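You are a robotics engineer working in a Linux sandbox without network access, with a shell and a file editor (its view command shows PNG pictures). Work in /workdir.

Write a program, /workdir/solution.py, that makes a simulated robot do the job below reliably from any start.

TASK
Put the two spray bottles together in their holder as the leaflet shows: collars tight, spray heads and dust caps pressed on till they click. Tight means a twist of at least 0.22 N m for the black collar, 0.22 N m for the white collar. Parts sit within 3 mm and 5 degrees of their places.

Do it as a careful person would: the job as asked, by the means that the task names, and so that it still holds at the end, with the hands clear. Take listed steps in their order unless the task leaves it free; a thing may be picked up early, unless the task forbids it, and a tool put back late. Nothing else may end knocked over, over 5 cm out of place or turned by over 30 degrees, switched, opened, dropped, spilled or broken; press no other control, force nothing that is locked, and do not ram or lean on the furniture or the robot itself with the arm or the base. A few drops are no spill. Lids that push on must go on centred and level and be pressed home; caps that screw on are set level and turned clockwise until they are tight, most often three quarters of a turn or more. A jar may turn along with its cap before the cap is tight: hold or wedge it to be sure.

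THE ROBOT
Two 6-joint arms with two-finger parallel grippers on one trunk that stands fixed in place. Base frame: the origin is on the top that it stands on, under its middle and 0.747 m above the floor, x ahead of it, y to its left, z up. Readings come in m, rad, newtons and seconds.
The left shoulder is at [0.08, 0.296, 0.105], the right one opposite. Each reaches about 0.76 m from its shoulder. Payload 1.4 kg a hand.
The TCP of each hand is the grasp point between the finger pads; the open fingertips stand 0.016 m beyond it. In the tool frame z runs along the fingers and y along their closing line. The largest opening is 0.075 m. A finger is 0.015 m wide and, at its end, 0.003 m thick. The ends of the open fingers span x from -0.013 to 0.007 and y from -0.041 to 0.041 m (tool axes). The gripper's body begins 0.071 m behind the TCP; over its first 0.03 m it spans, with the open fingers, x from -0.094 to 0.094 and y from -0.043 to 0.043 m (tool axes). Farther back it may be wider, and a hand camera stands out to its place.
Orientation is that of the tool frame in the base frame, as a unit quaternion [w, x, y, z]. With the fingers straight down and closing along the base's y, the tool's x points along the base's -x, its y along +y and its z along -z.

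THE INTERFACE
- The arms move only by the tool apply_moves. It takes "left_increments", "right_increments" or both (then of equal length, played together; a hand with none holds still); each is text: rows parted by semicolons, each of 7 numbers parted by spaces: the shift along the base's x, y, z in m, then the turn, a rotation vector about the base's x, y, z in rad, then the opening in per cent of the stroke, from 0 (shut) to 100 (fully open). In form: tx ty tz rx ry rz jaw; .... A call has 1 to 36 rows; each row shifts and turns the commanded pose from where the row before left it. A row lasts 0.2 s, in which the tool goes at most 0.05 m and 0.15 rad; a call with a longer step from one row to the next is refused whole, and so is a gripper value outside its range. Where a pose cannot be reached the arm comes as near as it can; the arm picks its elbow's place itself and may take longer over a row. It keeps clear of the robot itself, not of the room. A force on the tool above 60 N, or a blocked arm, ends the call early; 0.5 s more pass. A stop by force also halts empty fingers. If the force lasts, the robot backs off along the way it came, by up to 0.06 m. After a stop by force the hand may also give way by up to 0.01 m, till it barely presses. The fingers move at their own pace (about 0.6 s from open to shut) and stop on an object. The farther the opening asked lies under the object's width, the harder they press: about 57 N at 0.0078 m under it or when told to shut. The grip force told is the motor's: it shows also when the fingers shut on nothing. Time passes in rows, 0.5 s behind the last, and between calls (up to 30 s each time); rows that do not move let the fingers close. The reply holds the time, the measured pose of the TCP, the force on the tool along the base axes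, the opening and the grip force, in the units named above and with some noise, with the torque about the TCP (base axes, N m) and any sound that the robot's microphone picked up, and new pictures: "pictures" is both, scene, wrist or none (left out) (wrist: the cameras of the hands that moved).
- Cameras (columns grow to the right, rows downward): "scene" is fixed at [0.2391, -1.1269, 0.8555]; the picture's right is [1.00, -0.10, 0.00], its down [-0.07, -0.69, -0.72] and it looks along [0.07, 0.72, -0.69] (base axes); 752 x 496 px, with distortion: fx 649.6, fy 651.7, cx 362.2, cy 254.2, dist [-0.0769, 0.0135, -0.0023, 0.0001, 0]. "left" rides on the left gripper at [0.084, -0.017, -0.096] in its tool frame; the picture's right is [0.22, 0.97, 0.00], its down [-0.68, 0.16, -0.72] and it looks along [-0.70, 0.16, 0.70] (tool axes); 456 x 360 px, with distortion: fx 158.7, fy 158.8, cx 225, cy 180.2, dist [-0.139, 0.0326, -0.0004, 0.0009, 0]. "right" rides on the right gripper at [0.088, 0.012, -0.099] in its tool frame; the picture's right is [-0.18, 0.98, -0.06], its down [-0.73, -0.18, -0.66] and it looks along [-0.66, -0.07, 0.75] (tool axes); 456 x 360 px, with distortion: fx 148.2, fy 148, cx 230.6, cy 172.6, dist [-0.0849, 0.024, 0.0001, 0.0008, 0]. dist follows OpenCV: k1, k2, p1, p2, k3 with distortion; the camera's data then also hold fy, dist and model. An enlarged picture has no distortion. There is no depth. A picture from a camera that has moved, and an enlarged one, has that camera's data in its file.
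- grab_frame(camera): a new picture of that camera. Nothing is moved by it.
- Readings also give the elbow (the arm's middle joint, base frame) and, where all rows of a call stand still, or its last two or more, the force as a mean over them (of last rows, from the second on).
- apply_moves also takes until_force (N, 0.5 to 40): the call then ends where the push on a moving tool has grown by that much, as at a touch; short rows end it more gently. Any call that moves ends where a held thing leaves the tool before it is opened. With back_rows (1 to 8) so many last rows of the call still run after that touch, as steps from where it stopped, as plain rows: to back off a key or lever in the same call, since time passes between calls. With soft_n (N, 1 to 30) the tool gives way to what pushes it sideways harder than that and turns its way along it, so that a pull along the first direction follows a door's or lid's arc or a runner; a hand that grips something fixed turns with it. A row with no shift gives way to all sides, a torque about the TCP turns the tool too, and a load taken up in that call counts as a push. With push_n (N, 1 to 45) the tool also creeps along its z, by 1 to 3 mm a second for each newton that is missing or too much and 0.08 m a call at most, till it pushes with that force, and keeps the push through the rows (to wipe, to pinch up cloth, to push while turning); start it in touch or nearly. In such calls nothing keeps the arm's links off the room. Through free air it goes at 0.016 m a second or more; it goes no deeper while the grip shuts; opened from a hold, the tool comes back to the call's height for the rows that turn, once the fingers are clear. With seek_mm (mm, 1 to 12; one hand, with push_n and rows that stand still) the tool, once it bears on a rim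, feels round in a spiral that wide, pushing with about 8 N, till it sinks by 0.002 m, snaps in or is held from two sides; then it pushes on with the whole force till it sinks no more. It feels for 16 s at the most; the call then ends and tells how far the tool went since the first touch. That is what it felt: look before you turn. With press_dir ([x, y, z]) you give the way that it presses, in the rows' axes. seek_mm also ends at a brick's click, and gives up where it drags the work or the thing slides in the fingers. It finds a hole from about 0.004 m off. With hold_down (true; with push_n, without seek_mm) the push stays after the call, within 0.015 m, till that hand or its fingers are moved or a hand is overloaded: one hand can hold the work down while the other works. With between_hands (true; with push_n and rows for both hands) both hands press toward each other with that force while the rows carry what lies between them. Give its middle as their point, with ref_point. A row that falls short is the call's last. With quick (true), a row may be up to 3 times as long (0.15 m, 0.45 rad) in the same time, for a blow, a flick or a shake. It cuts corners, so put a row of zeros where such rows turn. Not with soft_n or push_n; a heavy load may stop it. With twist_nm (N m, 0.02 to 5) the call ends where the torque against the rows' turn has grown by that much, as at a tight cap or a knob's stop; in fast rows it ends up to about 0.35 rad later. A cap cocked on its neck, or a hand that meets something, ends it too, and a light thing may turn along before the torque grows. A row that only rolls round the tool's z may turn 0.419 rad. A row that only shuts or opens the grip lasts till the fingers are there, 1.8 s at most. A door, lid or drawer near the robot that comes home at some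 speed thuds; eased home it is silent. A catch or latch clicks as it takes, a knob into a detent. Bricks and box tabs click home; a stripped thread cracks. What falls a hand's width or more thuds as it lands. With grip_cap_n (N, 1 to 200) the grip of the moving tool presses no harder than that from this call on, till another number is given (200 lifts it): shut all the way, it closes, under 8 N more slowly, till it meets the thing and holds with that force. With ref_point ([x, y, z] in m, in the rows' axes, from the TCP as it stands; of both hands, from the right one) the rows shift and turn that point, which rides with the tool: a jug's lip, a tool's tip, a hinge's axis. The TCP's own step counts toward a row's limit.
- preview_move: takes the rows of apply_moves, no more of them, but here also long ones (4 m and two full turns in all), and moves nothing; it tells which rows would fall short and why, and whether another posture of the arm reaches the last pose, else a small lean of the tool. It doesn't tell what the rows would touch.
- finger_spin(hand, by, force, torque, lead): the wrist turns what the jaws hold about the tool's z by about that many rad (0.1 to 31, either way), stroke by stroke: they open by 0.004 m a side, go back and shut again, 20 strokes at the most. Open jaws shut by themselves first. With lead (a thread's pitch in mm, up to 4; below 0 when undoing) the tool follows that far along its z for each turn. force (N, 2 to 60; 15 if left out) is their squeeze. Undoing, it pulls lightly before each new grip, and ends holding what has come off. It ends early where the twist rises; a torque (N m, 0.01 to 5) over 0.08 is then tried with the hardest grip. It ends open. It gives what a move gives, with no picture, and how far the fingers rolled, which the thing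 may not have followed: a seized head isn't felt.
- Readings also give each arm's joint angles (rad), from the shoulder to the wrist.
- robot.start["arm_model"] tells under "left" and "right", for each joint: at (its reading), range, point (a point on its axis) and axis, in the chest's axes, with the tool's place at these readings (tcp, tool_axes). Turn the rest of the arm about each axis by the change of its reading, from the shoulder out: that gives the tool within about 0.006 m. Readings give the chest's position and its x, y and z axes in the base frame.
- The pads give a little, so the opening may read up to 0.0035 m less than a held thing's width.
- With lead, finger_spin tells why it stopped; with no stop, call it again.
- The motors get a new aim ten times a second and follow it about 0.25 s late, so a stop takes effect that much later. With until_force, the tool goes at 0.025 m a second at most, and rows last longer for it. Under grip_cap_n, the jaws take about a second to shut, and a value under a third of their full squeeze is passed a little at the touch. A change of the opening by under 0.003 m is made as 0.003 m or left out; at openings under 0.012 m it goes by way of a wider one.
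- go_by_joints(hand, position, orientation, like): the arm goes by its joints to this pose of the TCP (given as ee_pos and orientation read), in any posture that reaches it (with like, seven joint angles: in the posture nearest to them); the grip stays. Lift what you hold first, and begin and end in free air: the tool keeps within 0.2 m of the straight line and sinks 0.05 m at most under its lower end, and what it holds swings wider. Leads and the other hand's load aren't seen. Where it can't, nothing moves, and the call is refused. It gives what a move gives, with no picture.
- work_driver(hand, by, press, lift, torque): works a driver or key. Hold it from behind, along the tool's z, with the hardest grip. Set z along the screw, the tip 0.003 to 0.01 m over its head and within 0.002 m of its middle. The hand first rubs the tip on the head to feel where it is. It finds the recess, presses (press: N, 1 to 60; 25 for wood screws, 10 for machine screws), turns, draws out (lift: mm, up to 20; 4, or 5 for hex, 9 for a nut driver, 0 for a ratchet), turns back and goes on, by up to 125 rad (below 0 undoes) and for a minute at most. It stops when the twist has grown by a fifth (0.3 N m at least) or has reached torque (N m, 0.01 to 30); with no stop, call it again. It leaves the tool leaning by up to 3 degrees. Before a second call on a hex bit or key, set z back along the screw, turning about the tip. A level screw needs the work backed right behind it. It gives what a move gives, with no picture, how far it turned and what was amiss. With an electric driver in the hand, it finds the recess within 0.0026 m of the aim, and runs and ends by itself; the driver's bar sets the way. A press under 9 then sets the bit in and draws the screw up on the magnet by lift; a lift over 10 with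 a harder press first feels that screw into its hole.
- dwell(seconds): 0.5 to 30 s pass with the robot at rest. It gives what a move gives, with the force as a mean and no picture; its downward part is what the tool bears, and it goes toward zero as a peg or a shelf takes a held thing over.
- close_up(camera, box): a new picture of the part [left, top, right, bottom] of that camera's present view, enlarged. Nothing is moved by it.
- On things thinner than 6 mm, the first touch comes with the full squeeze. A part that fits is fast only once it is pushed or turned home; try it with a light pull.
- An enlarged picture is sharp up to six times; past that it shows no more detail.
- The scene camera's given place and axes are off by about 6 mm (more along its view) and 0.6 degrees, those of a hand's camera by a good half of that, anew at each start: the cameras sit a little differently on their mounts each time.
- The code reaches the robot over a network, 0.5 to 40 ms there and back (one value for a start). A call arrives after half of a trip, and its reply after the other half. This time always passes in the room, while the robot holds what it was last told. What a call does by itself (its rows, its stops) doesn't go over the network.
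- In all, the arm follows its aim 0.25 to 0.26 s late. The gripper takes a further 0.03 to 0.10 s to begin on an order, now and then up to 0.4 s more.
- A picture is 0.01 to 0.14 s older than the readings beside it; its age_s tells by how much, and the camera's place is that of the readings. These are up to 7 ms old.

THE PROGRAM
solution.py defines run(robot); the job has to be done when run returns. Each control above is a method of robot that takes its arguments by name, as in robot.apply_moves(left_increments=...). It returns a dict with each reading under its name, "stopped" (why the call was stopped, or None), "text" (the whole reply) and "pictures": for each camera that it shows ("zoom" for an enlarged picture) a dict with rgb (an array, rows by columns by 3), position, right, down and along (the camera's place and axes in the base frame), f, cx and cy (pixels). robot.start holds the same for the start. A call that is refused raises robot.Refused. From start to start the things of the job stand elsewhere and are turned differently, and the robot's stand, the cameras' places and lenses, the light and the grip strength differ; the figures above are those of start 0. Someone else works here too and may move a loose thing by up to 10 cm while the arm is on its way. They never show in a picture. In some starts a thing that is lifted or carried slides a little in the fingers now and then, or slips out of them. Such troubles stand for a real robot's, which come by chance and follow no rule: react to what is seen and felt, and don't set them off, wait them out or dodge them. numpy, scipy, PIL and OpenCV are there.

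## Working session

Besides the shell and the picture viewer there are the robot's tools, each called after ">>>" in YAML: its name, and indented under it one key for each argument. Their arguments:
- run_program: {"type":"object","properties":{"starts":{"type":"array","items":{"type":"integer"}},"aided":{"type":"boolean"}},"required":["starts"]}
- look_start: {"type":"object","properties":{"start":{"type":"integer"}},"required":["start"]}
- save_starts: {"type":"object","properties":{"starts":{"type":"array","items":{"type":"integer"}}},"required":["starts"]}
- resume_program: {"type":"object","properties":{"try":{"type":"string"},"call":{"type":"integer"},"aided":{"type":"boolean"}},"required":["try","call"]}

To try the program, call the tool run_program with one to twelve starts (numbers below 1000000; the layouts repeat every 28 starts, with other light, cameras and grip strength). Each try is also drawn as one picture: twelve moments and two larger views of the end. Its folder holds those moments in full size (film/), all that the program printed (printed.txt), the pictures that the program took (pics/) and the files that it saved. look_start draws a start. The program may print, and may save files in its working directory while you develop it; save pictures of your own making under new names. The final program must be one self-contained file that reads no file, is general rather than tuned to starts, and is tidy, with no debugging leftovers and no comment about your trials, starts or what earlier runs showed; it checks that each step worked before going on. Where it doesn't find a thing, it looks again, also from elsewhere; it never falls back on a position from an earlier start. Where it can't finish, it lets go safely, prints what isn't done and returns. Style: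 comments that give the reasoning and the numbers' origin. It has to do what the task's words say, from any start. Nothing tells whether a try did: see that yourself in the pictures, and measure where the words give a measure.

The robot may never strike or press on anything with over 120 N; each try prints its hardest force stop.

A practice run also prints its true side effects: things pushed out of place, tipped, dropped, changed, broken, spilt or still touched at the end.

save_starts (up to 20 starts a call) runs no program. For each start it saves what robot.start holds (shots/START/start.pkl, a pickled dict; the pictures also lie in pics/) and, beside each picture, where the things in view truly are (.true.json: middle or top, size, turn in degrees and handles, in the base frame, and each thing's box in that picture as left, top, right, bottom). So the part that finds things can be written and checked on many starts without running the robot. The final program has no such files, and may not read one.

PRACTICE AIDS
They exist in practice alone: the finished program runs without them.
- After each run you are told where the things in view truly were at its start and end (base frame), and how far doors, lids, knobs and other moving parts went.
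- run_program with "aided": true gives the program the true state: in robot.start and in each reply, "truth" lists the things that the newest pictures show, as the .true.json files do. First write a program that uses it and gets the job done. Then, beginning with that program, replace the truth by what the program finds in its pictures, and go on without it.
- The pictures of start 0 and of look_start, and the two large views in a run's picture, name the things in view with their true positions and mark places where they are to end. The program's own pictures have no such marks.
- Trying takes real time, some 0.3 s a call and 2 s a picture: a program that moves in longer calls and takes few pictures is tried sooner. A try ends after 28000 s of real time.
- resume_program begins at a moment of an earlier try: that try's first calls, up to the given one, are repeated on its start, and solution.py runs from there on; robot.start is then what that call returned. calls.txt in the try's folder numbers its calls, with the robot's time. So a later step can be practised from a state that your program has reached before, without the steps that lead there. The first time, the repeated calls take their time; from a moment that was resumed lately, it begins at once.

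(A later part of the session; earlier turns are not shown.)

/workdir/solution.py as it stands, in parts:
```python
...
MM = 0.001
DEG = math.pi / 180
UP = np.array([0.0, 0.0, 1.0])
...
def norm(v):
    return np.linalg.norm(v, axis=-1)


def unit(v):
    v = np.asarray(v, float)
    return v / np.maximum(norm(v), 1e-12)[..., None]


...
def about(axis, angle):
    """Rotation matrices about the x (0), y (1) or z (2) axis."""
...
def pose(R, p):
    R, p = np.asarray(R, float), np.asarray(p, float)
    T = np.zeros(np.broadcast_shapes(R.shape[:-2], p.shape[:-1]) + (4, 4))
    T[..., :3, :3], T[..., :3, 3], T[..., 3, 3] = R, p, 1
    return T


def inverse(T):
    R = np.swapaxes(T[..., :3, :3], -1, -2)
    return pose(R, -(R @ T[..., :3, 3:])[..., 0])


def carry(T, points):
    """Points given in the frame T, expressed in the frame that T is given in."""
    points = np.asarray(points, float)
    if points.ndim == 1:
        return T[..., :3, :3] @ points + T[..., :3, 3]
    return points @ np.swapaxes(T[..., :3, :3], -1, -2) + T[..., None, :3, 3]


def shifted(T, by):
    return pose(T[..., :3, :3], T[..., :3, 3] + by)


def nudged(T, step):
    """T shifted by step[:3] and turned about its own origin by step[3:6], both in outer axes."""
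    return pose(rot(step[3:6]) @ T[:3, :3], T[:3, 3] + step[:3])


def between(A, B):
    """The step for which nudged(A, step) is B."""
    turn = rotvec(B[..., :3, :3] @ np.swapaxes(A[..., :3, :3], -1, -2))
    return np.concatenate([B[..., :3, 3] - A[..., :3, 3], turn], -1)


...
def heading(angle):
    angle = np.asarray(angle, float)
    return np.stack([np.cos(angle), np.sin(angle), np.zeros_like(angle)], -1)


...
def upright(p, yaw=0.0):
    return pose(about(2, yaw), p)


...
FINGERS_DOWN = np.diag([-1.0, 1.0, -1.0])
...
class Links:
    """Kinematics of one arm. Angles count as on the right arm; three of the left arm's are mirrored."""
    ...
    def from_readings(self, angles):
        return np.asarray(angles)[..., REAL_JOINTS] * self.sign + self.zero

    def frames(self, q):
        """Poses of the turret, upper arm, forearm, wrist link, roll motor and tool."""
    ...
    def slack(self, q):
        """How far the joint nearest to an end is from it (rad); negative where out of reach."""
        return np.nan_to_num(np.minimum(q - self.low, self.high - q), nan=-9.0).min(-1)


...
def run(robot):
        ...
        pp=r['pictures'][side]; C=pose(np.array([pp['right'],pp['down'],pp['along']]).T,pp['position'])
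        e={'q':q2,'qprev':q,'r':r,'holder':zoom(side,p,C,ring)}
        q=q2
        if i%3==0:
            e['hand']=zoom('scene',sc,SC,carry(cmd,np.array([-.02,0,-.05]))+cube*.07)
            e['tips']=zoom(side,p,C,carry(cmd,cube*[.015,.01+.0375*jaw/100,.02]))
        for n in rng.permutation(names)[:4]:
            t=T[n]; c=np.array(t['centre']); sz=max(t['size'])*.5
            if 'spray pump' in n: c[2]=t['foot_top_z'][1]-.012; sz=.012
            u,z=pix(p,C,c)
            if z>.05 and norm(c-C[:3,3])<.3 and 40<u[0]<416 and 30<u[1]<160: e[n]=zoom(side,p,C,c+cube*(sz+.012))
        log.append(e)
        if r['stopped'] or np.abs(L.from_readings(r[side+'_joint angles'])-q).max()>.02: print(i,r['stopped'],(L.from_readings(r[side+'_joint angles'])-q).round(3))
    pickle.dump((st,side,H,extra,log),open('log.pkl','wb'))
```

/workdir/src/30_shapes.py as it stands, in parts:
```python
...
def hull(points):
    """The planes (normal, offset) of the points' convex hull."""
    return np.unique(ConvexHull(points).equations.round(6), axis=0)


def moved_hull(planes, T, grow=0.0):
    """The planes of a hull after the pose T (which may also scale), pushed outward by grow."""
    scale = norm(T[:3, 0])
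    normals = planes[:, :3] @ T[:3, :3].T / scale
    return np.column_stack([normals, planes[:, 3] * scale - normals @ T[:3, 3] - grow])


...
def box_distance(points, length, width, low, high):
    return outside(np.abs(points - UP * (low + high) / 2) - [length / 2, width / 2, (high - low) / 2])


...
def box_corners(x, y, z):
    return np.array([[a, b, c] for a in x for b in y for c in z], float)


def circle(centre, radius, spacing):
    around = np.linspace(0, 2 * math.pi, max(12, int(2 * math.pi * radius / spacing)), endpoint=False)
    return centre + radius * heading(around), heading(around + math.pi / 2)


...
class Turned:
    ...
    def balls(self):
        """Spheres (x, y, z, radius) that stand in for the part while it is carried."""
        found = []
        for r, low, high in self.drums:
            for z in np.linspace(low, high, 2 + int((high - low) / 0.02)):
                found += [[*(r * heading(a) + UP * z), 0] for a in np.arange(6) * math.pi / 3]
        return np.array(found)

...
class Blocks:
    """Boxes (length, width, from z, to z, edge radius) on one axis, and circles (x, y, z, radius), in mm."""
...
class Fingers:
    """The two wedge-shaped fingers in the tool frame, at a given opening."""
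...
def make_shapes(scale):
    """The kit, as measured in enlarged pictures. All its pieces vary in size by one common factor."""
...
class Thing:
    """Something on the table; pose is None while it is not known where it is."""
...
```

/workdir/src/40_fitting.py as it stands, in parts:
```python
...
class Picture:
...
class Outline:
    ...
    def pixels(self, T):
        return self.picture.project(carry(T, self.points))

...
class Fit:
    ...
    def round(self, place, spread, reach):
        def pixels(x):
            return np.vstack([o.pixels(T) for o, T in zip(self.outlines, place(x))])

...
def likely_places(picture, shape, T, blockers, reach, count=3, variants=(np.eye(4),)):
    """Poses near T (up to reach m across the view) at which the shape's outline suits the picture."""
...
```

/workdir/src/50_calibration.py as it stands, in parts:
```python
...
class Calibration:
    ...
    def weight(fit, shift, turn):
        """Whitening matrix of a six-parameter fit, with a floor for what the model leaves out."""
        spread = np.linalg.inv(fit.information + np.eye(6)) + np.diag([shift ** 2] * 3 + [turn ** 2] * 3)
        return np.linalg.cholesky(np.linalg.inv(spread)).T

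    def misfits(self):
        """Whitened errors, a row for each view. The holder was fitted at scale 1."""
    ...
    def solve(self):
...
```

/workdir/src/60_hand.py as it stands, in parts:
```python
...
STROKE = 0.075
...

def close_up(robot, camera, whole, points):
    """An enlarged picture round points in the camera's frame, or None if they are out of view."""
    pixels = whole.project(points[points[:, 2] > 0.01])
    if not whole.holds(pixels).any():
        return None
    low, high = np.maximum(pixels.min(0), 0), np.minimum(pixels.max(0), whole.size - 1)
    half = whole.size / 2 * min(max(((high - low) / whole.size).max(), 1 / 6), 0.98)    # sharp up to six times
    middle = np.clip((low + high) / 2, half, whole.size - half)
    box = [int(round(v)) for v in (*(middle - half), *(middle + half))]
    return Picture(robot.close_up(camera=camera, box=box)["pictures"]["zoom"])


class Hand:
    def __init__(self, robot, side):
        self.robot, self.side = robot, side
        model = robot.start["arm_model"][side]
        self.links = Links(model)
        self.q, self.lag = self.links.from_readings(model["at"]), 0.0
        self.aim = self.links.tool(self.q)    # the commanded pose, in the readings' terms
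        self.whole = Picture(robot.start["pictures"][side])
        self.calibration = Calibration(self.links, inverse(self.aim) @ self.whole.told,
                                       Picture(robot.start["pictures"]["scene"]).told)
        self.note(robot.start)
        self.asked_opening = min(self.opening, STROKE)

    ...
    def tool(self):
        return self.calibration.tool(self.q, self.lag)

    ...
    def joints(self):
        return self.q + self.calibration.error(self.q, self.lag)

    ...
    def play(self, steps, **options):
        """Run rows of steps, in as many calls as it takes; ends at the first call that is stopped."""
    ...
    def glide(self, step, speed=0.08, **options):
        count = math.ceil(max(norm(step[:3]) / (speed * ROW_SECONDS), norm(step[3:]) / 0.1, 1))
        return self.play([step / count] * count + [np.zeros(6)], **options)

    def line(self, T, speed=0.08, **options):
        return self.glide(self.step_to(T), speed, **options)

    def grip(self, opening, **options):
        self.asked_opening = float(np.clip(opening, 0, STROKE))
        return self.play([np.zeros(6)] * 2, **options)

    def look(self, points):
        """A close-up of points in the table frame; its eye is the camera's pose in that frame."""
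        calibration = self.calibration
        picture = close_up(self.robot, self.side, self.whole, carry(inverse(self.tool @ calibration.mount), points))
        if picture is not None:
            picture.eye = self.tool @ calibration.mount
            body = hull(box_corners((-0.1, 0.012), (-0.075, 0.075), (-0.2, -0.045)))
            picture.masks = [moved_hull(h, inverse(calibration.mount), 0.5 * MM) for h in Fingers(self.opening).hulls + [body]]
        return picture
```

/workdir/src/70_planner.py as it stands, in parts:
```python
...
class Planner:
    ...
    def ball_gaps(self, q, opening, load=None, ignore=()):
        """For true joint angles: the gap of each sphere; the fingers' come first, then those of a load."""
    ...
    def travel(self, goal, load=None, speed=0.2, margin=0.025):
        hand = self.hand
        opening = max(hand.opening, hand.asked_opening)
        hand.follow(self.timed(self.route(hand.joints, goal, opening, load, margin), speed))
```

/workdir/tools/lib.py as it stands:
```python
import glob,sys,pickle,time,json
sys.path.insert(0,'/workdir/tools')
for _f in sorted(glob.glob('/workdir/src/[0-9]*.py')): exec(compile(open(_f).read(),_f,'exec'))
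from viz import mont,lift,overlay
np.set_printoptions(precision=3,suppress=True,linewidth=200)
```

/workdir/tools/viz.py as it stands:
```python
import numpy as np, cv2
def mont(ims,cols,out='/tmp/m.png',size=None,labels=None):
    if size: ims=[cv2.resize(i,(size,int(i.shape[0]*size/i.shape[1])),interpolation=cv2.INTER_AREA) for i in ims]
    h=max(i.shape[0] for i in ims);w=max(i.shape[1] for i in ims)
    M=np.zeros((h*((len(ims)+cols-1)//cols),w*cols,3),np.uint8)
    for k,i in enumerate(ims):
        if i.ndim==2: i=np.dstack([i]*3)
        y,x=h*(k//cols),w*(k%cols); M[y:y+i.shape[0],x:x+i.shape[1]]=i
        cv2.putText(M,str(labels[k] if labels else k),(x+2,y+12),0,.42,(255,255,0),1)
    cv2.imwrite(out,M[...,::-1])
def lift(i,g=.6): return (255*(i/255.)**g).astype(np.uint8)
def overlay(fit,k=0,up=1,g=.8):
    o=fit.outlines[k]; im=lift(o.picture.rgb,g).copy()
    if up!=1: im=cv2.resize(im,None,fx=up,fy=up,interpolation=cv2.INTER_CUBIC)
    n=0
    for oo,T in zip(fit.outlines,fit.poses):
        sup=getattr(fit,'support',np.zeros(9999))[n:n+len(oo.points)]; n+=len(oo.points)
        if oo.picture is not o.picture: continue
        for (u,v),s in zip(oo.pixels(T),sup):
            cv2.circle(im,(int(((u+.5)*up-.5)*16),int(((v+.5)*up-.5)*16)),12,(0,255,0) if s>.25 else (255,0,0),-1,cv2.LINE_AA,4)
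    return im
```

```bash
cd /workdir; cat >> src/30_shapes.py <<'E'
class Tent:
    """The folded leaflet: a triangular prism whose ridge runs along x."""

    def __init__(self, width, depth, height):
        self.corners = np.array([[x, y, z] for x in (-width / 2, width / 2)
                                 for y, z in ((-depth / 2, 0), (depth / 2, 0), (0, height))])
        self.hulls, self.middle = [hull(self.corners)], UP * height / 2
        self.bounds = (width, depth, 0, height)

    def distance(self, points):
        planes = self.hulls[0]
        return np.maximum((points @ planes[:, :3].T + planes[:, 3]).max(-1), box_distance(points, *self.bounds))


E
cat > src/80_job.py <<'E'
# ---------------------------------------------------------------------------------------------
# The job.
# ---------------------------------------------------------------------------------------------

class Job:
    def __init__(self, robot, side):
        self.robot = robot
        self.hand = Hand(robot, side)
        self.calibration = self.hand.calibration
        self.shapes = make_shapes(1.0)
        self.things = []
        model = robot.start["arm_model"]["left" if side == "right" else "right"]
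        links = Links(model)
        F = links.frames(links.from_readings(model["at"]))
        other = [(F[1][:3, 3], F[2][:3, 3], 0.05), (carry(F[2], [0, 0, 0.04]), F[3][:3, 3], 0.055),
                 (F[3][:3, 3], carry(F[5], [-0.044, 0, -0.08]), 0.085), (carry(F[5], [-0.02, 0, -0.05]), F[5][:3, 3], 0.06),
                 (carry(F[5], [0, 0, -0.11]), carry(F[5], [0.095, 0, -0.105]), 0.04)]
        self.planner = Planner(self.hand, other, self.things)

    def add(self, name, kind, place):
        thing = Thing(name, kind, self.shapes.get(kind), place)
        self.things.append(thing)
        return thing

    def blockers(self, picture, *but):
        to_camera = inverse(picture.eye)
        return picture.masks + [moved_hull(h, to_camera @ t.pose, -0.5 * MM) for t in self.things
                                if t.pose is not None and t not in but for h in t.shape.hulls]

    def viewpoints(self, target, near, far, count=1500, margin=0.035):
        """True joint angles from which the hand camera sees the target beyond the fingertips."""
        random, calibration = self.planner.random, self.calibration
        rise = random.uniform(35 * DEG, 85 * DEG, count)
        towards = -(heading(random.uniform(0, 2 * math.pi, count)) * np.cos(rise)[:, None] + UP * np.sin(rise)[:, None])
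        eyes = target - towards * random.uniform(near, far, (count, 1))
        rays = unit(np.column_stack([random.uniform(-0.4, 0.4, count), random.uniform(-0.55, -0.25, count), np.ones(count)]))

        def frame(z, hint):
            x = unit(np.cross(hint, z))
            return np.stack([x, np.cross(z, x), z], -1)

        R = frame(towards, random.normal(size=(count, 3))) @ np.swapaxes(frame(rays, [0, 1, 0]), 1, 2)
        q = calibration.joints(pose(R, eyes) @ inverse(calibration.mount))
        good = (self.planner.slack(q) > 0.1) & (np.abs(q[:, 4] - math.pi / 2) < 0.9)
        q, eyes = q[good], eyes[good]
        good = self.planner.ball_gaps(q, self.hand.opening).min(-1) > margin
        return q[good], eyes[good]

    def fit_holder(self, picture, reach):
        holder, shape = self.holder, self.unit_holder
        expected = inverse(picture.eye) @ holder.pose
        blockers = self.blockers(picture, holder)
        variants = [upright(expected[2, :3] * expected[2, 3] * d * reach, a * reach) for a in (-1.7, 0, 1.7) for d in (-2.5, -1.2, 0, 1.2, 2.5)]
        fits = [Fit([(picture, shape, blockers)], lambda x, T=T: [nudged(T, x)], [0.02] * 3 + [0.1] * 3, reaches=(14, 10, 6, 4, 2.5))
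                for T in likely_places(picture, shape, expected, blockers, reach, 3, variants)]
        return max(fits, key=lambda f: f.score, default=None)

    def sight_holder(self, reach):
        hand = self.hand
        picture = hand.look(carry(self.holder.pose, self.holder.shape.corners * [1.15, 1.25, 1]))
        fit = picture and self.fit_holder(picture, reach)
        trace("holder", fit)
        if fit and fit.score > 0.55 and fit.share > 0.4:
            self.calibration.hand_views.append((hand.q, hand.lag, fit.poses[0], Calibration.weight(fit, 0.2 * MM, 0.001)))
            self.calibration.solve()
            self.holder.pose = self.calibration.holder

    def sight_fingers(self):
        hand, views = self.hand, []
        for opening in (0.02, 0.045, STROKE):
            hand.grip(opening)
            span = opening / 2 + 0.012
            views.append((hand.look(carry(hand.tool, box_corners((-0.012, 0.015), (-span, span), (-0.02, 0.02)))), Fingers(hand.opening), []))
        fits = [Fit(views, lambda x, T=T: [nudged(T, x)] * 3, [0.006] * 3 + [0.01] * 3, reaches=(14, 10, 6, 4, 2.5))
                for T in likely_places(*views[0][:2], inverse(self.calibration.mount), [], 0.012, 2)]
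        fit = max(fits, key=lambda f: f.score)
        trace("fingers", fit, between(inverse(self.calibration.mount), fit.poses[0]) * 1e3)
        if fit.score > 0.5:
            self.calibration.finger_views.append((fit.poses[0], Calibration.weight(fit, 0.1 * MM, 0.004)))
            self.calibration.solve()

    def calibrate(self):
        self.unit_holder = self.shapes["holder"]
        used = [self.hand.joints]
        for number in range(10):
            q, _ = self.viewpoints(self.holder.middle, 0.17 if number > 3 else 0.25, 0.36, margin=0.035 if number > 3 else 0.06)
            novelty = norm((q[:, None] - used) * [1.5, 1.5, 1.5, 1, 1, 0.5]).min(1) * (number > 0)
            used.append(q[np.argmax(novelty - 0.3 * norm(q - used[-1]))])
            self.planner.travel(used[-1])
            self.sight_holder(0.04 if number < 3 else 0.015)
            if number in (2, 7):
                self.sight_fingers()
        self.shapes = make_shapes(self.calibration.scale)
        for thing in self.things:
            thing.shape = self.shapes.get(thing.kind, thing.shape)


E
python3 - <<'E'
s=open('/workdir/src/60_hand.py').read()
s=s.replace('''            picture.eye = self.tool @ calibration.mount
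''','''            # The camera's axes are told to a digit more than the tool's quaternion.
            fine = self.links.joints(pose((picture.told @ inverse(calibration.told_mount))[:3, :3], self.read[:3, 3]))
            if np.abs(fine - self.q).max() < 0.02:
                self.q = fine
            picture.eye = self.tool @ calibration.mount
''')
open('/workdir/src/60_hand.py','w').write(s)
E
cat > tools/dev.py <<'E'
# ---- development harness (not in the final program)
import pickle, time, os
np.set_printoptions(precision=2,suppress=True,linewidth=220)
class _D: n=0; calls=0; truth={}; t0=time.time(); last=None; clock=0; save=True
def _slim(self):
    d=dict(self.__dict__); d['fields']={}; d.pop('smooth',None); return d
def _fat(self,d):
    self.__dict__.update(d); self.smooth=cv2.GaussianBlur(self.rgb.astype(np.float32),(0,0),0.8)
Picture.__getstate__=_slim; Picture.__setstate__=_fat
def _fmt(a):
    return '%.3f'%a if isinstance(a,(float,np.floating)) else str(a)
def trace(label,*args):
    out=[]
    for a in args:
        if isinstance(a,Fit):
            _D.n+=1; out.append('[f%d s%.2f sh%.2f su%.1f]'%(_D.n,a.score,a.share,a.surprise))
            if not _D.save: continue
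            ims={};n=0
            for o,T in zip(a.outlines,a.poses):
                im=ims.setdefault(id(o.picture),(255*(o.picture.rgb/255.)**.7).astype(np.uint8))
                sup=getattr(a,'support',np.zeros(99999))[n:n+len(o.points)]; n+=len(o.points)
                for (u,v),s in zip(o.pixels(T),sup): cv2.circle(im,(int(u*16),int(v*16)),10,(0,255,0) if s>.25 else (255,0,0),-1,cv2.LINE_AA,4)
            for k,im in enumerate(list(ims.values())[::-1][:2]): cv2.imwrite('f%03d%s_%s.jpg'%(_D.n,'ab'[k],label.replace(' ','_')),im[...,::-1],[1,92])
        else: out.append(_fmt(a))
    print('#%d'%_D.calls,label,*out)
class Spy:
    def __init__(self,robot):
        self._r=robot; self.start=robot.start; self.Refused=robot.Refused; self._t(robot.start)
    def _t(self,r):
        for t in r.get('truth') or []: _D.truth[t['name']]=t
    def __getattr__(self,n):
        if n.startswith('_'): raise AttributeError(n)
        def f(**k):
            _D.calls+=1; r=getattr(self._r,n)(**k); self._t(r); _D.last=r
            if n not in('close_up','grab_frame'):
                odd=[l for l in r['text'].split('\n') if not l.startswith(('clock','left_','right_','chest','left joints','right joints'))]
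                if odd and n!='preview_move': print('#%d'%_D.calls,'   >>',n,' | '.join(odd)[:400])
            return r
        return f
    def __reduce__(self): return (int,())
def tru(name):
    t=_D.truth.get(name)
    return t and 'TRUE %s z%s yaw %d tilt %d'%(t['centre'],t['foot_top_z'],t['yaw'],t['tilt'])
class _P(pickle.Pickler):
    def persistent_id(self,o):
        if isinstance(o,type) and globals().get(o.__name__) is o and o.__module__==Picture.__module__: return o.__name__
class _U(pickle.Unpickler):
    def persistent_load(self,n): return globals()[n]
def dump(o,name):
    with open(name,'wb') as f: _P(f).dump(o)
def undump(f): return _U(open(f,'rb') if isinstance(f,str) else f).load()
def checkpoint(job,label):
    dump(job,'ck_%s.pkl'%label); print('CHECKPOINT',label,_D.calls,'real %.0f'%(time.time()-_D.t0))
def restore(robot):
    import base64,io,zlib
    job=undump(io.BytesIO(zlib.decompress(base64.b64decode(_CK)))); job.robot=job.hand.robot=robot; _D.calls=_CALL
    return job
E
cat > tools/build.py <<'E'
import sys,glob,base64,zlib,re
# build.py [extra.py] [run label]
s=''.join(open(f).read() for f in sorted(glob.glob('/workdir/src/[0-9]*.py')))+open('/workdir/tools/dev.py').read()
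if len(sys.argv)>3:
    run,label=sys.argv[2:4]
    call=int(re.search(r'CHECKPOINT %s (\d+)'%label,open(f'/workdir/runs/{run}/printed.txt').read()).group(1))
    s+='_CK=%r\n_CALL=%d\n'%(base64.b64encode(zlib.compress(open(f'/workdir/runs/{run}/ck_{label}.pkl','rb').read())),call);print('call',call)
else: s+='_CK=None\n'
s+=open(sys.argv[1]).read()
open('/workdir/solution.py','w').write(s);compile(s,'solution.py','exec')
E
sed -i "s#^from viz import#exec(open('/workdir/tools/dev.py').read()); _D.save=False\nfrom viz import#" tools/lib.py
cat > exp/phys.py <<'E'
FLOOR={'bottle':.042,'pump':.003,'collar':.002,'head':.002,'cap':.012}
def grasp(kind,psi,phi):
    psi,phi=np.broadcast_arrays(psi,phi)
    R=about(2,psi)@about(1,-phi)@FINGERS_DOWN
    if kind=='cap':
        pad=np.array([0,0,.009]); return pose(R,UP*.021-R@pad)
    pad=np.stack([.0005+.004*np.sin(phi),0*phi,.014+0*phi],-1)
    p=-(R@pad[...,None])[...,0]
    low=np.minimum((R@[.007,0,.016])[...,2],(R@[-.006,0,.016])[...,2])
    p[...,2]=FLOOR[kind]-low
    return pose(R,p)
LIFT={'bottle':.04,'pump':.092,'collar':.045,'head':.025,'cap':.045}
OPEN={'bottle':.065,'pump':.03,'collar':.045,'head':.032,'cap':.042}
def plan(job,part,seat,target):
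    k=part.kind;pl=job.planner
    psi,phi=np.meshgrid(np.arange(0,360,10)*DEG,np.arange(-90,91,5)*DEG)
    def rate(W,ign,psi,lift):
        T=W@grasp(k,psi,phi);cost=np.zeros(psi.shape)
        for h in(0,lift):
            q=job.calibration.joints(shifted(T,UP*h));sl=pl.slack(q);ok=(sl>.04)&np.isfinite(cost)
            g=np.full(psi.shape,-1.);bg=pl.ball_gaps(q[ok],OPEN[k],ignore=ign);n=len(FINGER_BALLS)
            bg[:,[0,1,2,3,n,n+1,n+2,n+3]]+=.015;g[ok]=bg.min(-1)
            cost+=np.where(ok&(g>.005),np.maximum(0,.2-sl)*3+np.maximum(0,.02-g)*30+.1*np.abs(q[...,5])+.3*(q[...,4]-math.pi/2)**2,np.inf)
        return cost
    pp=psi
    if k=='cap':
        y=part.pose[:3,:3].T@np.cross(UP,part.pose[:3,2]);pp=math.atan2(y[1],y[0])+math.pi/2+math.pi*(psi>=math.pi)
    a=rate(part.pose,[part],pp,LIFT[k]);b=rate(seat,[part]+target,psi,LIFT[k])
    tot=a.min(1)+b.min(1)+np.abs(phi[:,0]);i=tot.argmin()
    trace('plan',part.name,phi[np.isfinite(tot),0]/DEG,'->',phi[i,0]/DEG,tot[i])
    return pp[i,a[i].argmin()],psi[i,b[i].argmin()],phi[i,0]
def settle(job,T,tol=.0005,n=4):
    h=job.hand
    for i in range(n):
        d=between(h.tool,T)
        if norm(d[:3])<tol: break
        h.play([d*[.8,.8,.8,.5,.5,.5],np.zeros(6)])
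    trace('settle',i,between(h.tool,T)*1e3)
def region(t,W=None,grow=.008):
    c=t.shape.corners; return carry(t.pose if W is None else W,np.vstack([c+grow*unit(c-t.shape.middle)]))
def refit(job,t,reach=.012,zs=.002):
    pts=region(t,grow=reach)
    if t.kind=='pump': pts=pts[pts[:,2]>t.pose[2,3]-.01]
    pic=job.hand.look(pts);C=inverse(pic.eye);bl=job.blockers(pic,t);best=None
    for T in likely_places(pic,t.shape,C@t.pose,bl,reach):
        W=pic.eye@T
        sp=[.02,.02,zs,.003,.003,.2 if t.kind=='cap' else 1e-4]
        m=carry(W,t.shape.middle);ray=m-pic.eye[:3,3];x0=between(t.pose,W);x0[:3]-=ray*x0[2]/ray[2]*(abs(unit(ray)[2])>.3)
        f=Fit([(pic,t.shape,bl)],lambda x:[C@nudged(t.pose,x)],sp,x0,reaches=(10,7,4,2.5))
        if best is None or f.score>best.score: best=f
    t.pose=nudged(t.pose,best.x);trace('see '+t.name,best,best.x*1e3,t.pose[:3,3]*1e3)
def inhand(job,t,sp=(.002,.002,.002,.03,.1,.03)):
    h=job.hand;pic=h.look(region(t,h.tool@t.grip));C=inverse(job.calibration.mount)
    P=pose(np.eye(3),[0,0,.01]);Q=inverse(P)@t.grip
    f=Fit([(pic,t.shape,pic.masks)],lambda x:[C@nudged(P,x)@Q],sp,reaches=(14,10,7,4,2.5))
    t.grip=nudged(P,f.x)@Q;W=h.tool@t.grip
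    trace('inhand '+t.name,f,f.x*1e3,'axis',W[:3,2]/DEG,'mid',carry(inverse(job.calibration.stand)@W,t.shape.middle)*1e3,tru(t.name),'w',h.opening*1e3)
def pick(job,t,seat,target,force):
    h=job.hand;k=t.kind;p1,p2,phi=plan(job,t,seat,target);G=grasp(k,p1,phi)
    h.asked_opening=OPEN[k]
    def back(d):
        T=t.pose@G; return shifted(T,unit(UP-T[:3,2])*d)
    job.planner.travel(job.calibration.joints(back(.06 if k=='bottle' else .035)))
    refit(job,t,.015,.004)
    h.line(back(.014));refit(job,t,.006)
    h.line(t.pose@G,.04);settle(job,t.pose@G,.0008)
    t.grip=inverse(h.tool)@t.pose
    r=h.grip(0,grip_cap_n=force);trace('gripped',h.opening*1e3,r[h.side+'_gripper_force'],h.force)
    t.pose=None;inhand(job,t)
    h.line(shifted(h.tool,UP*LIFT[k]),.06);inhand(job,t)
    t.seat=seat@upright([0,0,0],p2-p1)
def hover(job,t,d):
    h=job.hand;b=t.shape.balls();b[:,:3]=carry(t.grip,b[:,:3])
    T=shifted(t.seat,UP*d)@inverse(t.grip)
    job.planner.travel(job.calibration.joints(T),b,.15);inhand(job,t)
    over(job,t,d)
def over(job,t,d,tol=.0004):
    T=shifted(t.seat,UP*d)@inverse(t.grip);job.hand.line(T,.04);settle(job,T,tol,6)
def where(job,t,label=''):
    h=job.hand;W=h.tool@t.grip;trace('at '+label,(W[:3,3]-t.seat[:3,3])*1e3,'axis',W[:2,2]/DEG,'F',h.force,'w',h.opening*1e3)
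def down(job,t,d,n,**o):
    for i in range(n):
        r=job.hand.glide(np.r_[0,0,-d,0,0,0],.02,**o);where(job,t)
        if r['stopped'] or job.hand.force[2]>8: break
def shot(job,label,c=None,s=.03):
    c=job.hand.tool[:3,3] if c is None else c
    p=close_up(job.robot,'scene',job.scene,carry(inverse(job.calibration.scene),c+box_corners(*[(-s,s)]*3)))
    _D.n+=1;cv2.imwrite('f%03ds_%s.jpg'%(_D.n,label),(255*(p.rgb/255.)**.7).astype(np.uint8)[:,62:-62,::-1][::1,::1])
def release(job,t,up=.04):
    h=job.hand;t.pose=h.tool@t.grip;h.aim=h.read;h.grip(h.opening+.012);h.line(shifted(h.tool,UP*up))
def setup(robot):
    T=_D.truth
    side='left' if T['amber glass bottle']['centre'][1]>0 else 'right'
    job=Job(robot,side);zt=T['amber glass bottle']['foot_top_z'][0]
    job.scene=Picture(robot.start['pictures']['scene'])
    H={0.29:(.367,-.357,-37),0.302:(.26,-.302,-48)}[T['amber glass bottle']['centre'][0]]
    job.holder=job.add('holder','holder',upright([H[0],H[1],0],H[2]*DEG));job.calibration.first_holder=job.holder.pose
    job.P={}
    for n,t in T.items():
        k=n.split()[-1];c=np.array(t['centre'])-UP*zt;S=job.shapes.get(k)
        W=upright([c[0],c[1],t['foot_top_z'][1]-zt-.023 if k=='pump' else 0],t['yaw']*DEG if k in('rack','leaflet') else 0)
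        if k=='cap': W=pose(about(2,t['yaw']*DEG)@about(1,math.pi/2),c)@upright(-S.middle)
        job.P[n]=job.add(n,k,W)
        if k=='leaflet': job.P[n].shape=Blocks(1,[(t['size'][0]*1e3,t['size'][1]*1e3,0,t['size'][2]*1e3,0)],[],10)
    job.calibrate()
    trace('cal',{k:(v*1e3).round(1).tolist() for k,v in job.calibration.value.items()},norm(job.calibration.misfits()))
    return job
E
cat exp/phys.py > /tmp/e.py; cat >> /tmp/e.py <<'E'
def run(robot):
    robot=Spy(robot);job=setup(robot);checkpoint(job,'cal');h=job.hand;s=job.calibration.scale
    for n,x in(('amber glass bottle',-1),('blue glass bottle',1)):
        t=job.P[n];seat=upright(carry(job.holder.pose,[x*.0327*s,0,.0075*s]))
        pick(job,t,seat,[],30);hover(job,t,.04);over(job,t,.021);shot(job,'over',seat[:3,3]+UP*.02,.035)
        down(job,t,.004,8);release(job,t,.06);t.pose=seat;refit(job,t,.006,.004);trace(tru(n))
    checkpoint(job,'bottles')
    t=job.P['black spray pump'];b=job.P['amber glass bottle'];seat=upright(carry(b.pose,UP*b.shape.top))
    pick(job,t,seat,[b],30);shot(job,'pump',h.tool[:3,3]-UP*.04,.05);hover(job,t,.092);shot(job,'pump',h.tool[:3,3]-UP*.06,.05)
    checkpoint(job,'pumpover')
E
python3 tools/build.py /tmp/e.py
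```

```text
(no output)
```

>>> run_program:
  starts: [8]
  aided: true

```text
start 8: the program crashed; ended at 0 s after 0 calls; force stops 0; side effects: none; picture: runs/007_start8/film.png
truly, at the start (base frame, m): amber glass bottle middle [0.29, -0.251, 0.036], turned 67.0 degrees; black spray pump middle [0.544, -0.414, 0.051], turned 13.0 degrees; blue glass bottle middle [0.431, -0.306, 0.036], turned 78.0 degrees; white spray pump middle [0.499, -0.378, 0.051], turned 38.0 degrees; black collar middle [0.238, -0.326, 0.001], turned 161.0 degrees; black spray head middle [0.255, -0.428, -0.002], turned -52.0 degrees; grey dust cap middle [0.479, -0.213, 0.003], turned -29.0 degrees; white collar middle [0.434, -0.438, 0.001], turned 13.0 degrees; white spray head middle [0.382, -0.544, -0.002], turned 159.0 degrees; clear dust cap middle [0.399, -0.492, 0.003], turned -132.0 degrees; pump rack middle [0.521, -0.396, 0.035], turned -39.0 degrees; leaflet middle [0.495, -0.061, 0.123], turned -31.0 degrees
truly, at the end (base frame, m): amber glass bottle middle [0.29, -0.251, 0.036], turned 67.0 degrees; black spray pump middle [0.544, -0.414, 0.051], turned 13.0 degrees; blue glass bottle middle [0.431, -0.306, 0.036], turned 78.0 degrees; white spray pump middle [0.499, -0.378, 0.051], turned 38.0 degrees; black collar middle [0.238, -0.326, 0.001], turned 161.0 degrees; black spray head middle [0.255, -0.428, -0.002], turned -52.0 degrees; grey dust cap middle [0.479, -0.213, 0.003], turned -29.0 degrees; white collar middle [0.434, -0.438, 0.001], turned 13.0 degrees; white spray head middle [0.382, -0.544, -0.002], turned 159.0 degrees; clear dust cap middle [0.399, -0.492, 0.003], turned -132.0 degrees; pump rack middle [0.521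, -0.396, 0.035], turned -39.0 degrees; leaflet middle [0.495, -0.061, 0.123], turned -31.0 degrees
Traceback (most recent call last):
  File "solution.py", line 1199, in run
    robot=Spy(robot);job=setup(robot);checkpoint(job,'cal');h=job.hand;s=job.calibration.scale
                         ~~~~~^^^^^^^
  File "solution.py", line 1195, in setup
    job.calibrate()
    ~~~~~~~~~~~~~^^
  File "solution.py", line 1023, in calibrate
    used.append(q[np.argmax(novelty - 0.3 * norm(q - used[-1]))])
                  ~~~~~~~~~^^^^^^^^^^^^^^^^^^^^^^^^^^^^^^^^^^^^
ValueError: attempt to get argmax of an empty sequence
```

```bash
cd /workdir && wc -l src/* tools/* exp/* && cat src/10_geometry.py src/20_kinematics.py
```

```text
  104 src/10_geometry.py
   82 src/20_kinematics.py
  239 src/30_shapes.py
  182 src/40_fitting.py
   83 src/50_calibration.py
  122 src/60_hand.py
  123 src/70_planner.py
   97 src/80_job.py
   10 tools/build.py
   57 tools/dev.py
    6 tools/lib.py
   13 tools/mont.py
   21 tools/viz.py
   32 exp/errmodel.py
   64 exp/exp1.py
   24 exp/fingerfit.py
   29 exp/holderfit.py
   40 exp/partfit.py
  107 exp/phys.py
   31 exp/shapeopt.py
 1466 total
import math
import numpy as np
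import cv2
from scipy import ndimage
from scipy.optimize import least_squares
from scipy.spatial import ConvexHull
from scipy.spatial.transform import Rotation

MM = 0.001
DEG = math.pi / 180
UP = np.array([0.0, 0.0, 1.0])


# ---------------------------------------------------------------------------------------------
# Geometry. A pose is a 4 x 4 matrix; most helpers also take stacks of them.
# ---------------------------------------------------------------------------------------------

def norm(v):
    return np.linalg.norm(v, axis=-1)


def unit(v):
    v = np.asarray(v, float)
    return v / np.maximum(norm(v), 1e-12)[..., None]


def rot(vector):
    return Rotation.from_rotvec(vector).as_matrix()


def rotvec(matrix):
    return Rotation.from_matrix(matrix).as_rotvec()


def about(axis, angle):
    """Rotation matrices about the x (0), y (1) or z (2) axis."""
    angle = np.asarray(angle, float)
    R = np.zeros(angle.shape + (3, 3))
    i, j = (axis + 1) % 3, (axis + 2) % 3
    R[..., axis, axis] = 1
    R[..., i, i] = R[..., j, j] = np.cos(angle)
    R[..., j, i] = np.sin(angle)
    R[..., i, j] = -R[..., j, i]
    return R


def pose(R, p):
    R, p = np.asarray(R, float), np.asarray(p, float)
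    T = np.zeros(np.broadcast_shapes(R.shape[:-2], p.shape[:-1]) + (4, 4))
    T[..., :3, :3], T[..., :3, 3], T[..., 3, 3] = R, p, 1
    return T


def inverse(T):
    R = np.swapaxes(T[..., :3, :3], -1, -2)
    return pose(R, -(R @ T[..., :3, 3:])[..., 0])


def carry(T, points):
    """Points given in the frame T, expressed in the frame that T is given in."""
    points = np.asarray(points, float)
    if points.ndim == 1:
        return T[..., :3, :3] @ points + T[..., :3, 3]
    return points @ np.swapaxes(T[..., :3, :3], -1, -2) + T[..., None, :3, 3]


def shifted(T, by):
    return pose(T[..., :3, :3], T[..., :3, 3] + by)


def nudged(T, step):
    """T shifted by step[:3] and turned about its own origin by step[3:6], both in outer axes."""
    return pose(rot(step[3:6]) @ T[:3, :3], T[:3, 3] + step[:3])


def between(A, B):
    """The step for which nudged(A, step) is B."""
    turn = rotvec(B[..., :3, :3] @ np.swapaxes(A[..., :3, :3], -1, -2))
    return np.concatenate([B[..., :3, 3] - A[..., :3, 3], turn], -1)


def swing(a, b):
    """The shortest rotation vector that takes direction a to direction b."""
    normal = np.cross(a, b)
    return unit(normal) * math.atan2(norm(normal), np.dot(a, b))


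def angle_between(a, b):
    return math.atan2(norm(np.cross(a, b)), np.dot(a, b))


def heading(angle):
    angle = np.asarray(angle, float)
    return np.stack([np.cos(angle), np.sin(angle), np.zeros_like(angle)], -1)


def wrap(angle):
    return (angle + math.pi) % (2 * math.pi) - math.pi


def upright(p, yaw=0.0):
    return pose(about(2, yaw), p)


# ---------------------------------------------------------------------------------------------
# The arm's links. The lengths are the distances between the joint axes of robot.start["arm_model"].
# ---------------------------------------------------------------------------------------------

SHOULDER = np.array([0.02, 0.0, 0.105])
UPPER_ARM = 0.264
FOREARM = np.array([0.245, 0.0, 0.06])
WRIST_DROP = 0.074
WRIST_TO_TCP = np.array([0.044, 0.0, 0.1663])
FINGERS_DOWN = np.diag([-1.0, 1.0, -1.0])
REAL_JOINTS = [0, 1, 3, 4, 5, 6]    # the third of the seven readings is a joint that this arm lacks


class Links:
    """Kinematics of one arm. Angles count as on the right arm; three of the left arm's are mirrored."""

    def __init__(self, model):
        self.foot = np.array([model["point"][0][0], model["point"][0][1], 0.0])
        mirrored = model["axis"][0][2] < 0
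        self.sign = np.array([-1, 1, 1, 1, -1, -1]) if mirrored else np.ones(6)
        self.zero = np.array([0, 0, 0, 0, math.pi if mirrored else 0, 0])
        ends = self.from_readings(np.array(model["range"]).T)
        self.low, self.high = ends.min(0), ends.max(0)

    def from_readings(self, angles):
        return np.asarray(angles)[..., REAL_JOINTS] * self.sign + self.zero

    def frames(self, q):
        """Poses of the turret, upper arm, forearm, wrist link, roll motor and tool."""
        q = np.asarray(q, float)
        R1 = about(2, q[..., 0])
        R2 = R1 @ about(1, q[..., 1])
        R3 = R2 @ about(1, q[..., 2] - math.pi / 2)
        R4 = R3 @ about(1, q[..., 3] - math.pi / 2)
        R5 = R4 @ about(0, math.pi / 2 - q[..., 4])
        R6 = R5 @ about(2, -q[..., 5]) @ FINGERS_DOWN
        shoulder = self.foot + R1 @ SHOULDER
        elbow = shoulder + R2[..., 2] * UPPER_ARM
        knuckle = elbow + R3 @ FOREARM
        wrist = knuckle - R4[..., 2] * WRIST_DROP
        return [pose(R1, self.foot), pose(R2, shoulder), pose(R3, elbow), pose(R4, knuckle),
                pose(R5, wrist), pose(R6, wrist + R6 @ WRIST_TO_TCP)]

    def tool(self, q):
        return self.frames(q)[-1]

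    def joints(self, T):
        """The elbow-up joint angles for tool poses; NaN where the arm is too short."""
        R = T[..., :3, :3]
        wrist = T[..., :3, 3] - R @ WRIST_TO_TCP - self.foot
        q1 = np.arctan2(wrist[..., 1], wrist[..., 0])
        M = about(2, -q1) @ R @ FINGERS_DOWN
        pitch = np.arctan2(M[..., 0, 2], M[..., 2, 2])
        q5 = math.pi / 2 + np.arcsin(np.clip(M[..., 1, 2], -1, 1))
        q6 = np.arctan2(-M[..., 1, 0], M[..., 1, 1])
        out = norm(wrist[..., :2]) + WRIST_DROP * np.sin(pitch) - SHOULDER[0]
        up = wrist[..., 2] + WRIST_DROP * np.cos(pitch) - SHOULDER[2]
        span, fore = np.hypot(out, up), norm(FOREARM)
        with np.errstate(invalid="ignore"):
            bend = np.arccos((span ** 2 - UPPER_ARM ** 2 - fore ** 2) / (2 * UPPER_ARM * fore))
        q2 = np.arctan2(out, up) - np.arctan2(fore * np.sin(bend), UPPER_ARM + fore * np.cos(bend))
        q3 = bend + math.atan2(FOREARM[2], FOREARM[0])
        return np.stack([q1, q2, q3, pitch + math.pi - q2 - q3, q5, q6], -1)

    def gravity(self, q):
        """The torque of the links' weight about each joint (N m), from rough masses for such an arm."""
        F = self.frames(q)
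        masses = [(1, 1.5, [0, 0, 0.13]), (2, 1.0, [0.12, 0, 0.055]), (3, 0.47, [0.05, 0, -0.06]),
                  (4, 0.4, [0, 0, -0.035]), (5, 0.6, [-0.044, 0, -0.08])]
        torque = np.zeros(np.shape(q))
        for joint in range(1, 5):
            axis = -F[4][..., :3, 0] if joint == 4 else F[joint][..., :3, 1]
            for link, mass, centre in masses[joint - 1:]:
                lever = carry(F[link], centre) - F[joint][..., :3, 3]
                torque[..., joint] += 9.81 * mass * (lever[..., 0] * axis[..., 1] - lever[..., 1] * axis[..., 0])
        return torque

    def slack(self, q):
        """How far the joint nearest to an end is from it (rad); negative where out of reach."""
        return np.nan_to_num(np.minimum(q - self.low, self.high - q), nan=-9.0).min(-1)
```

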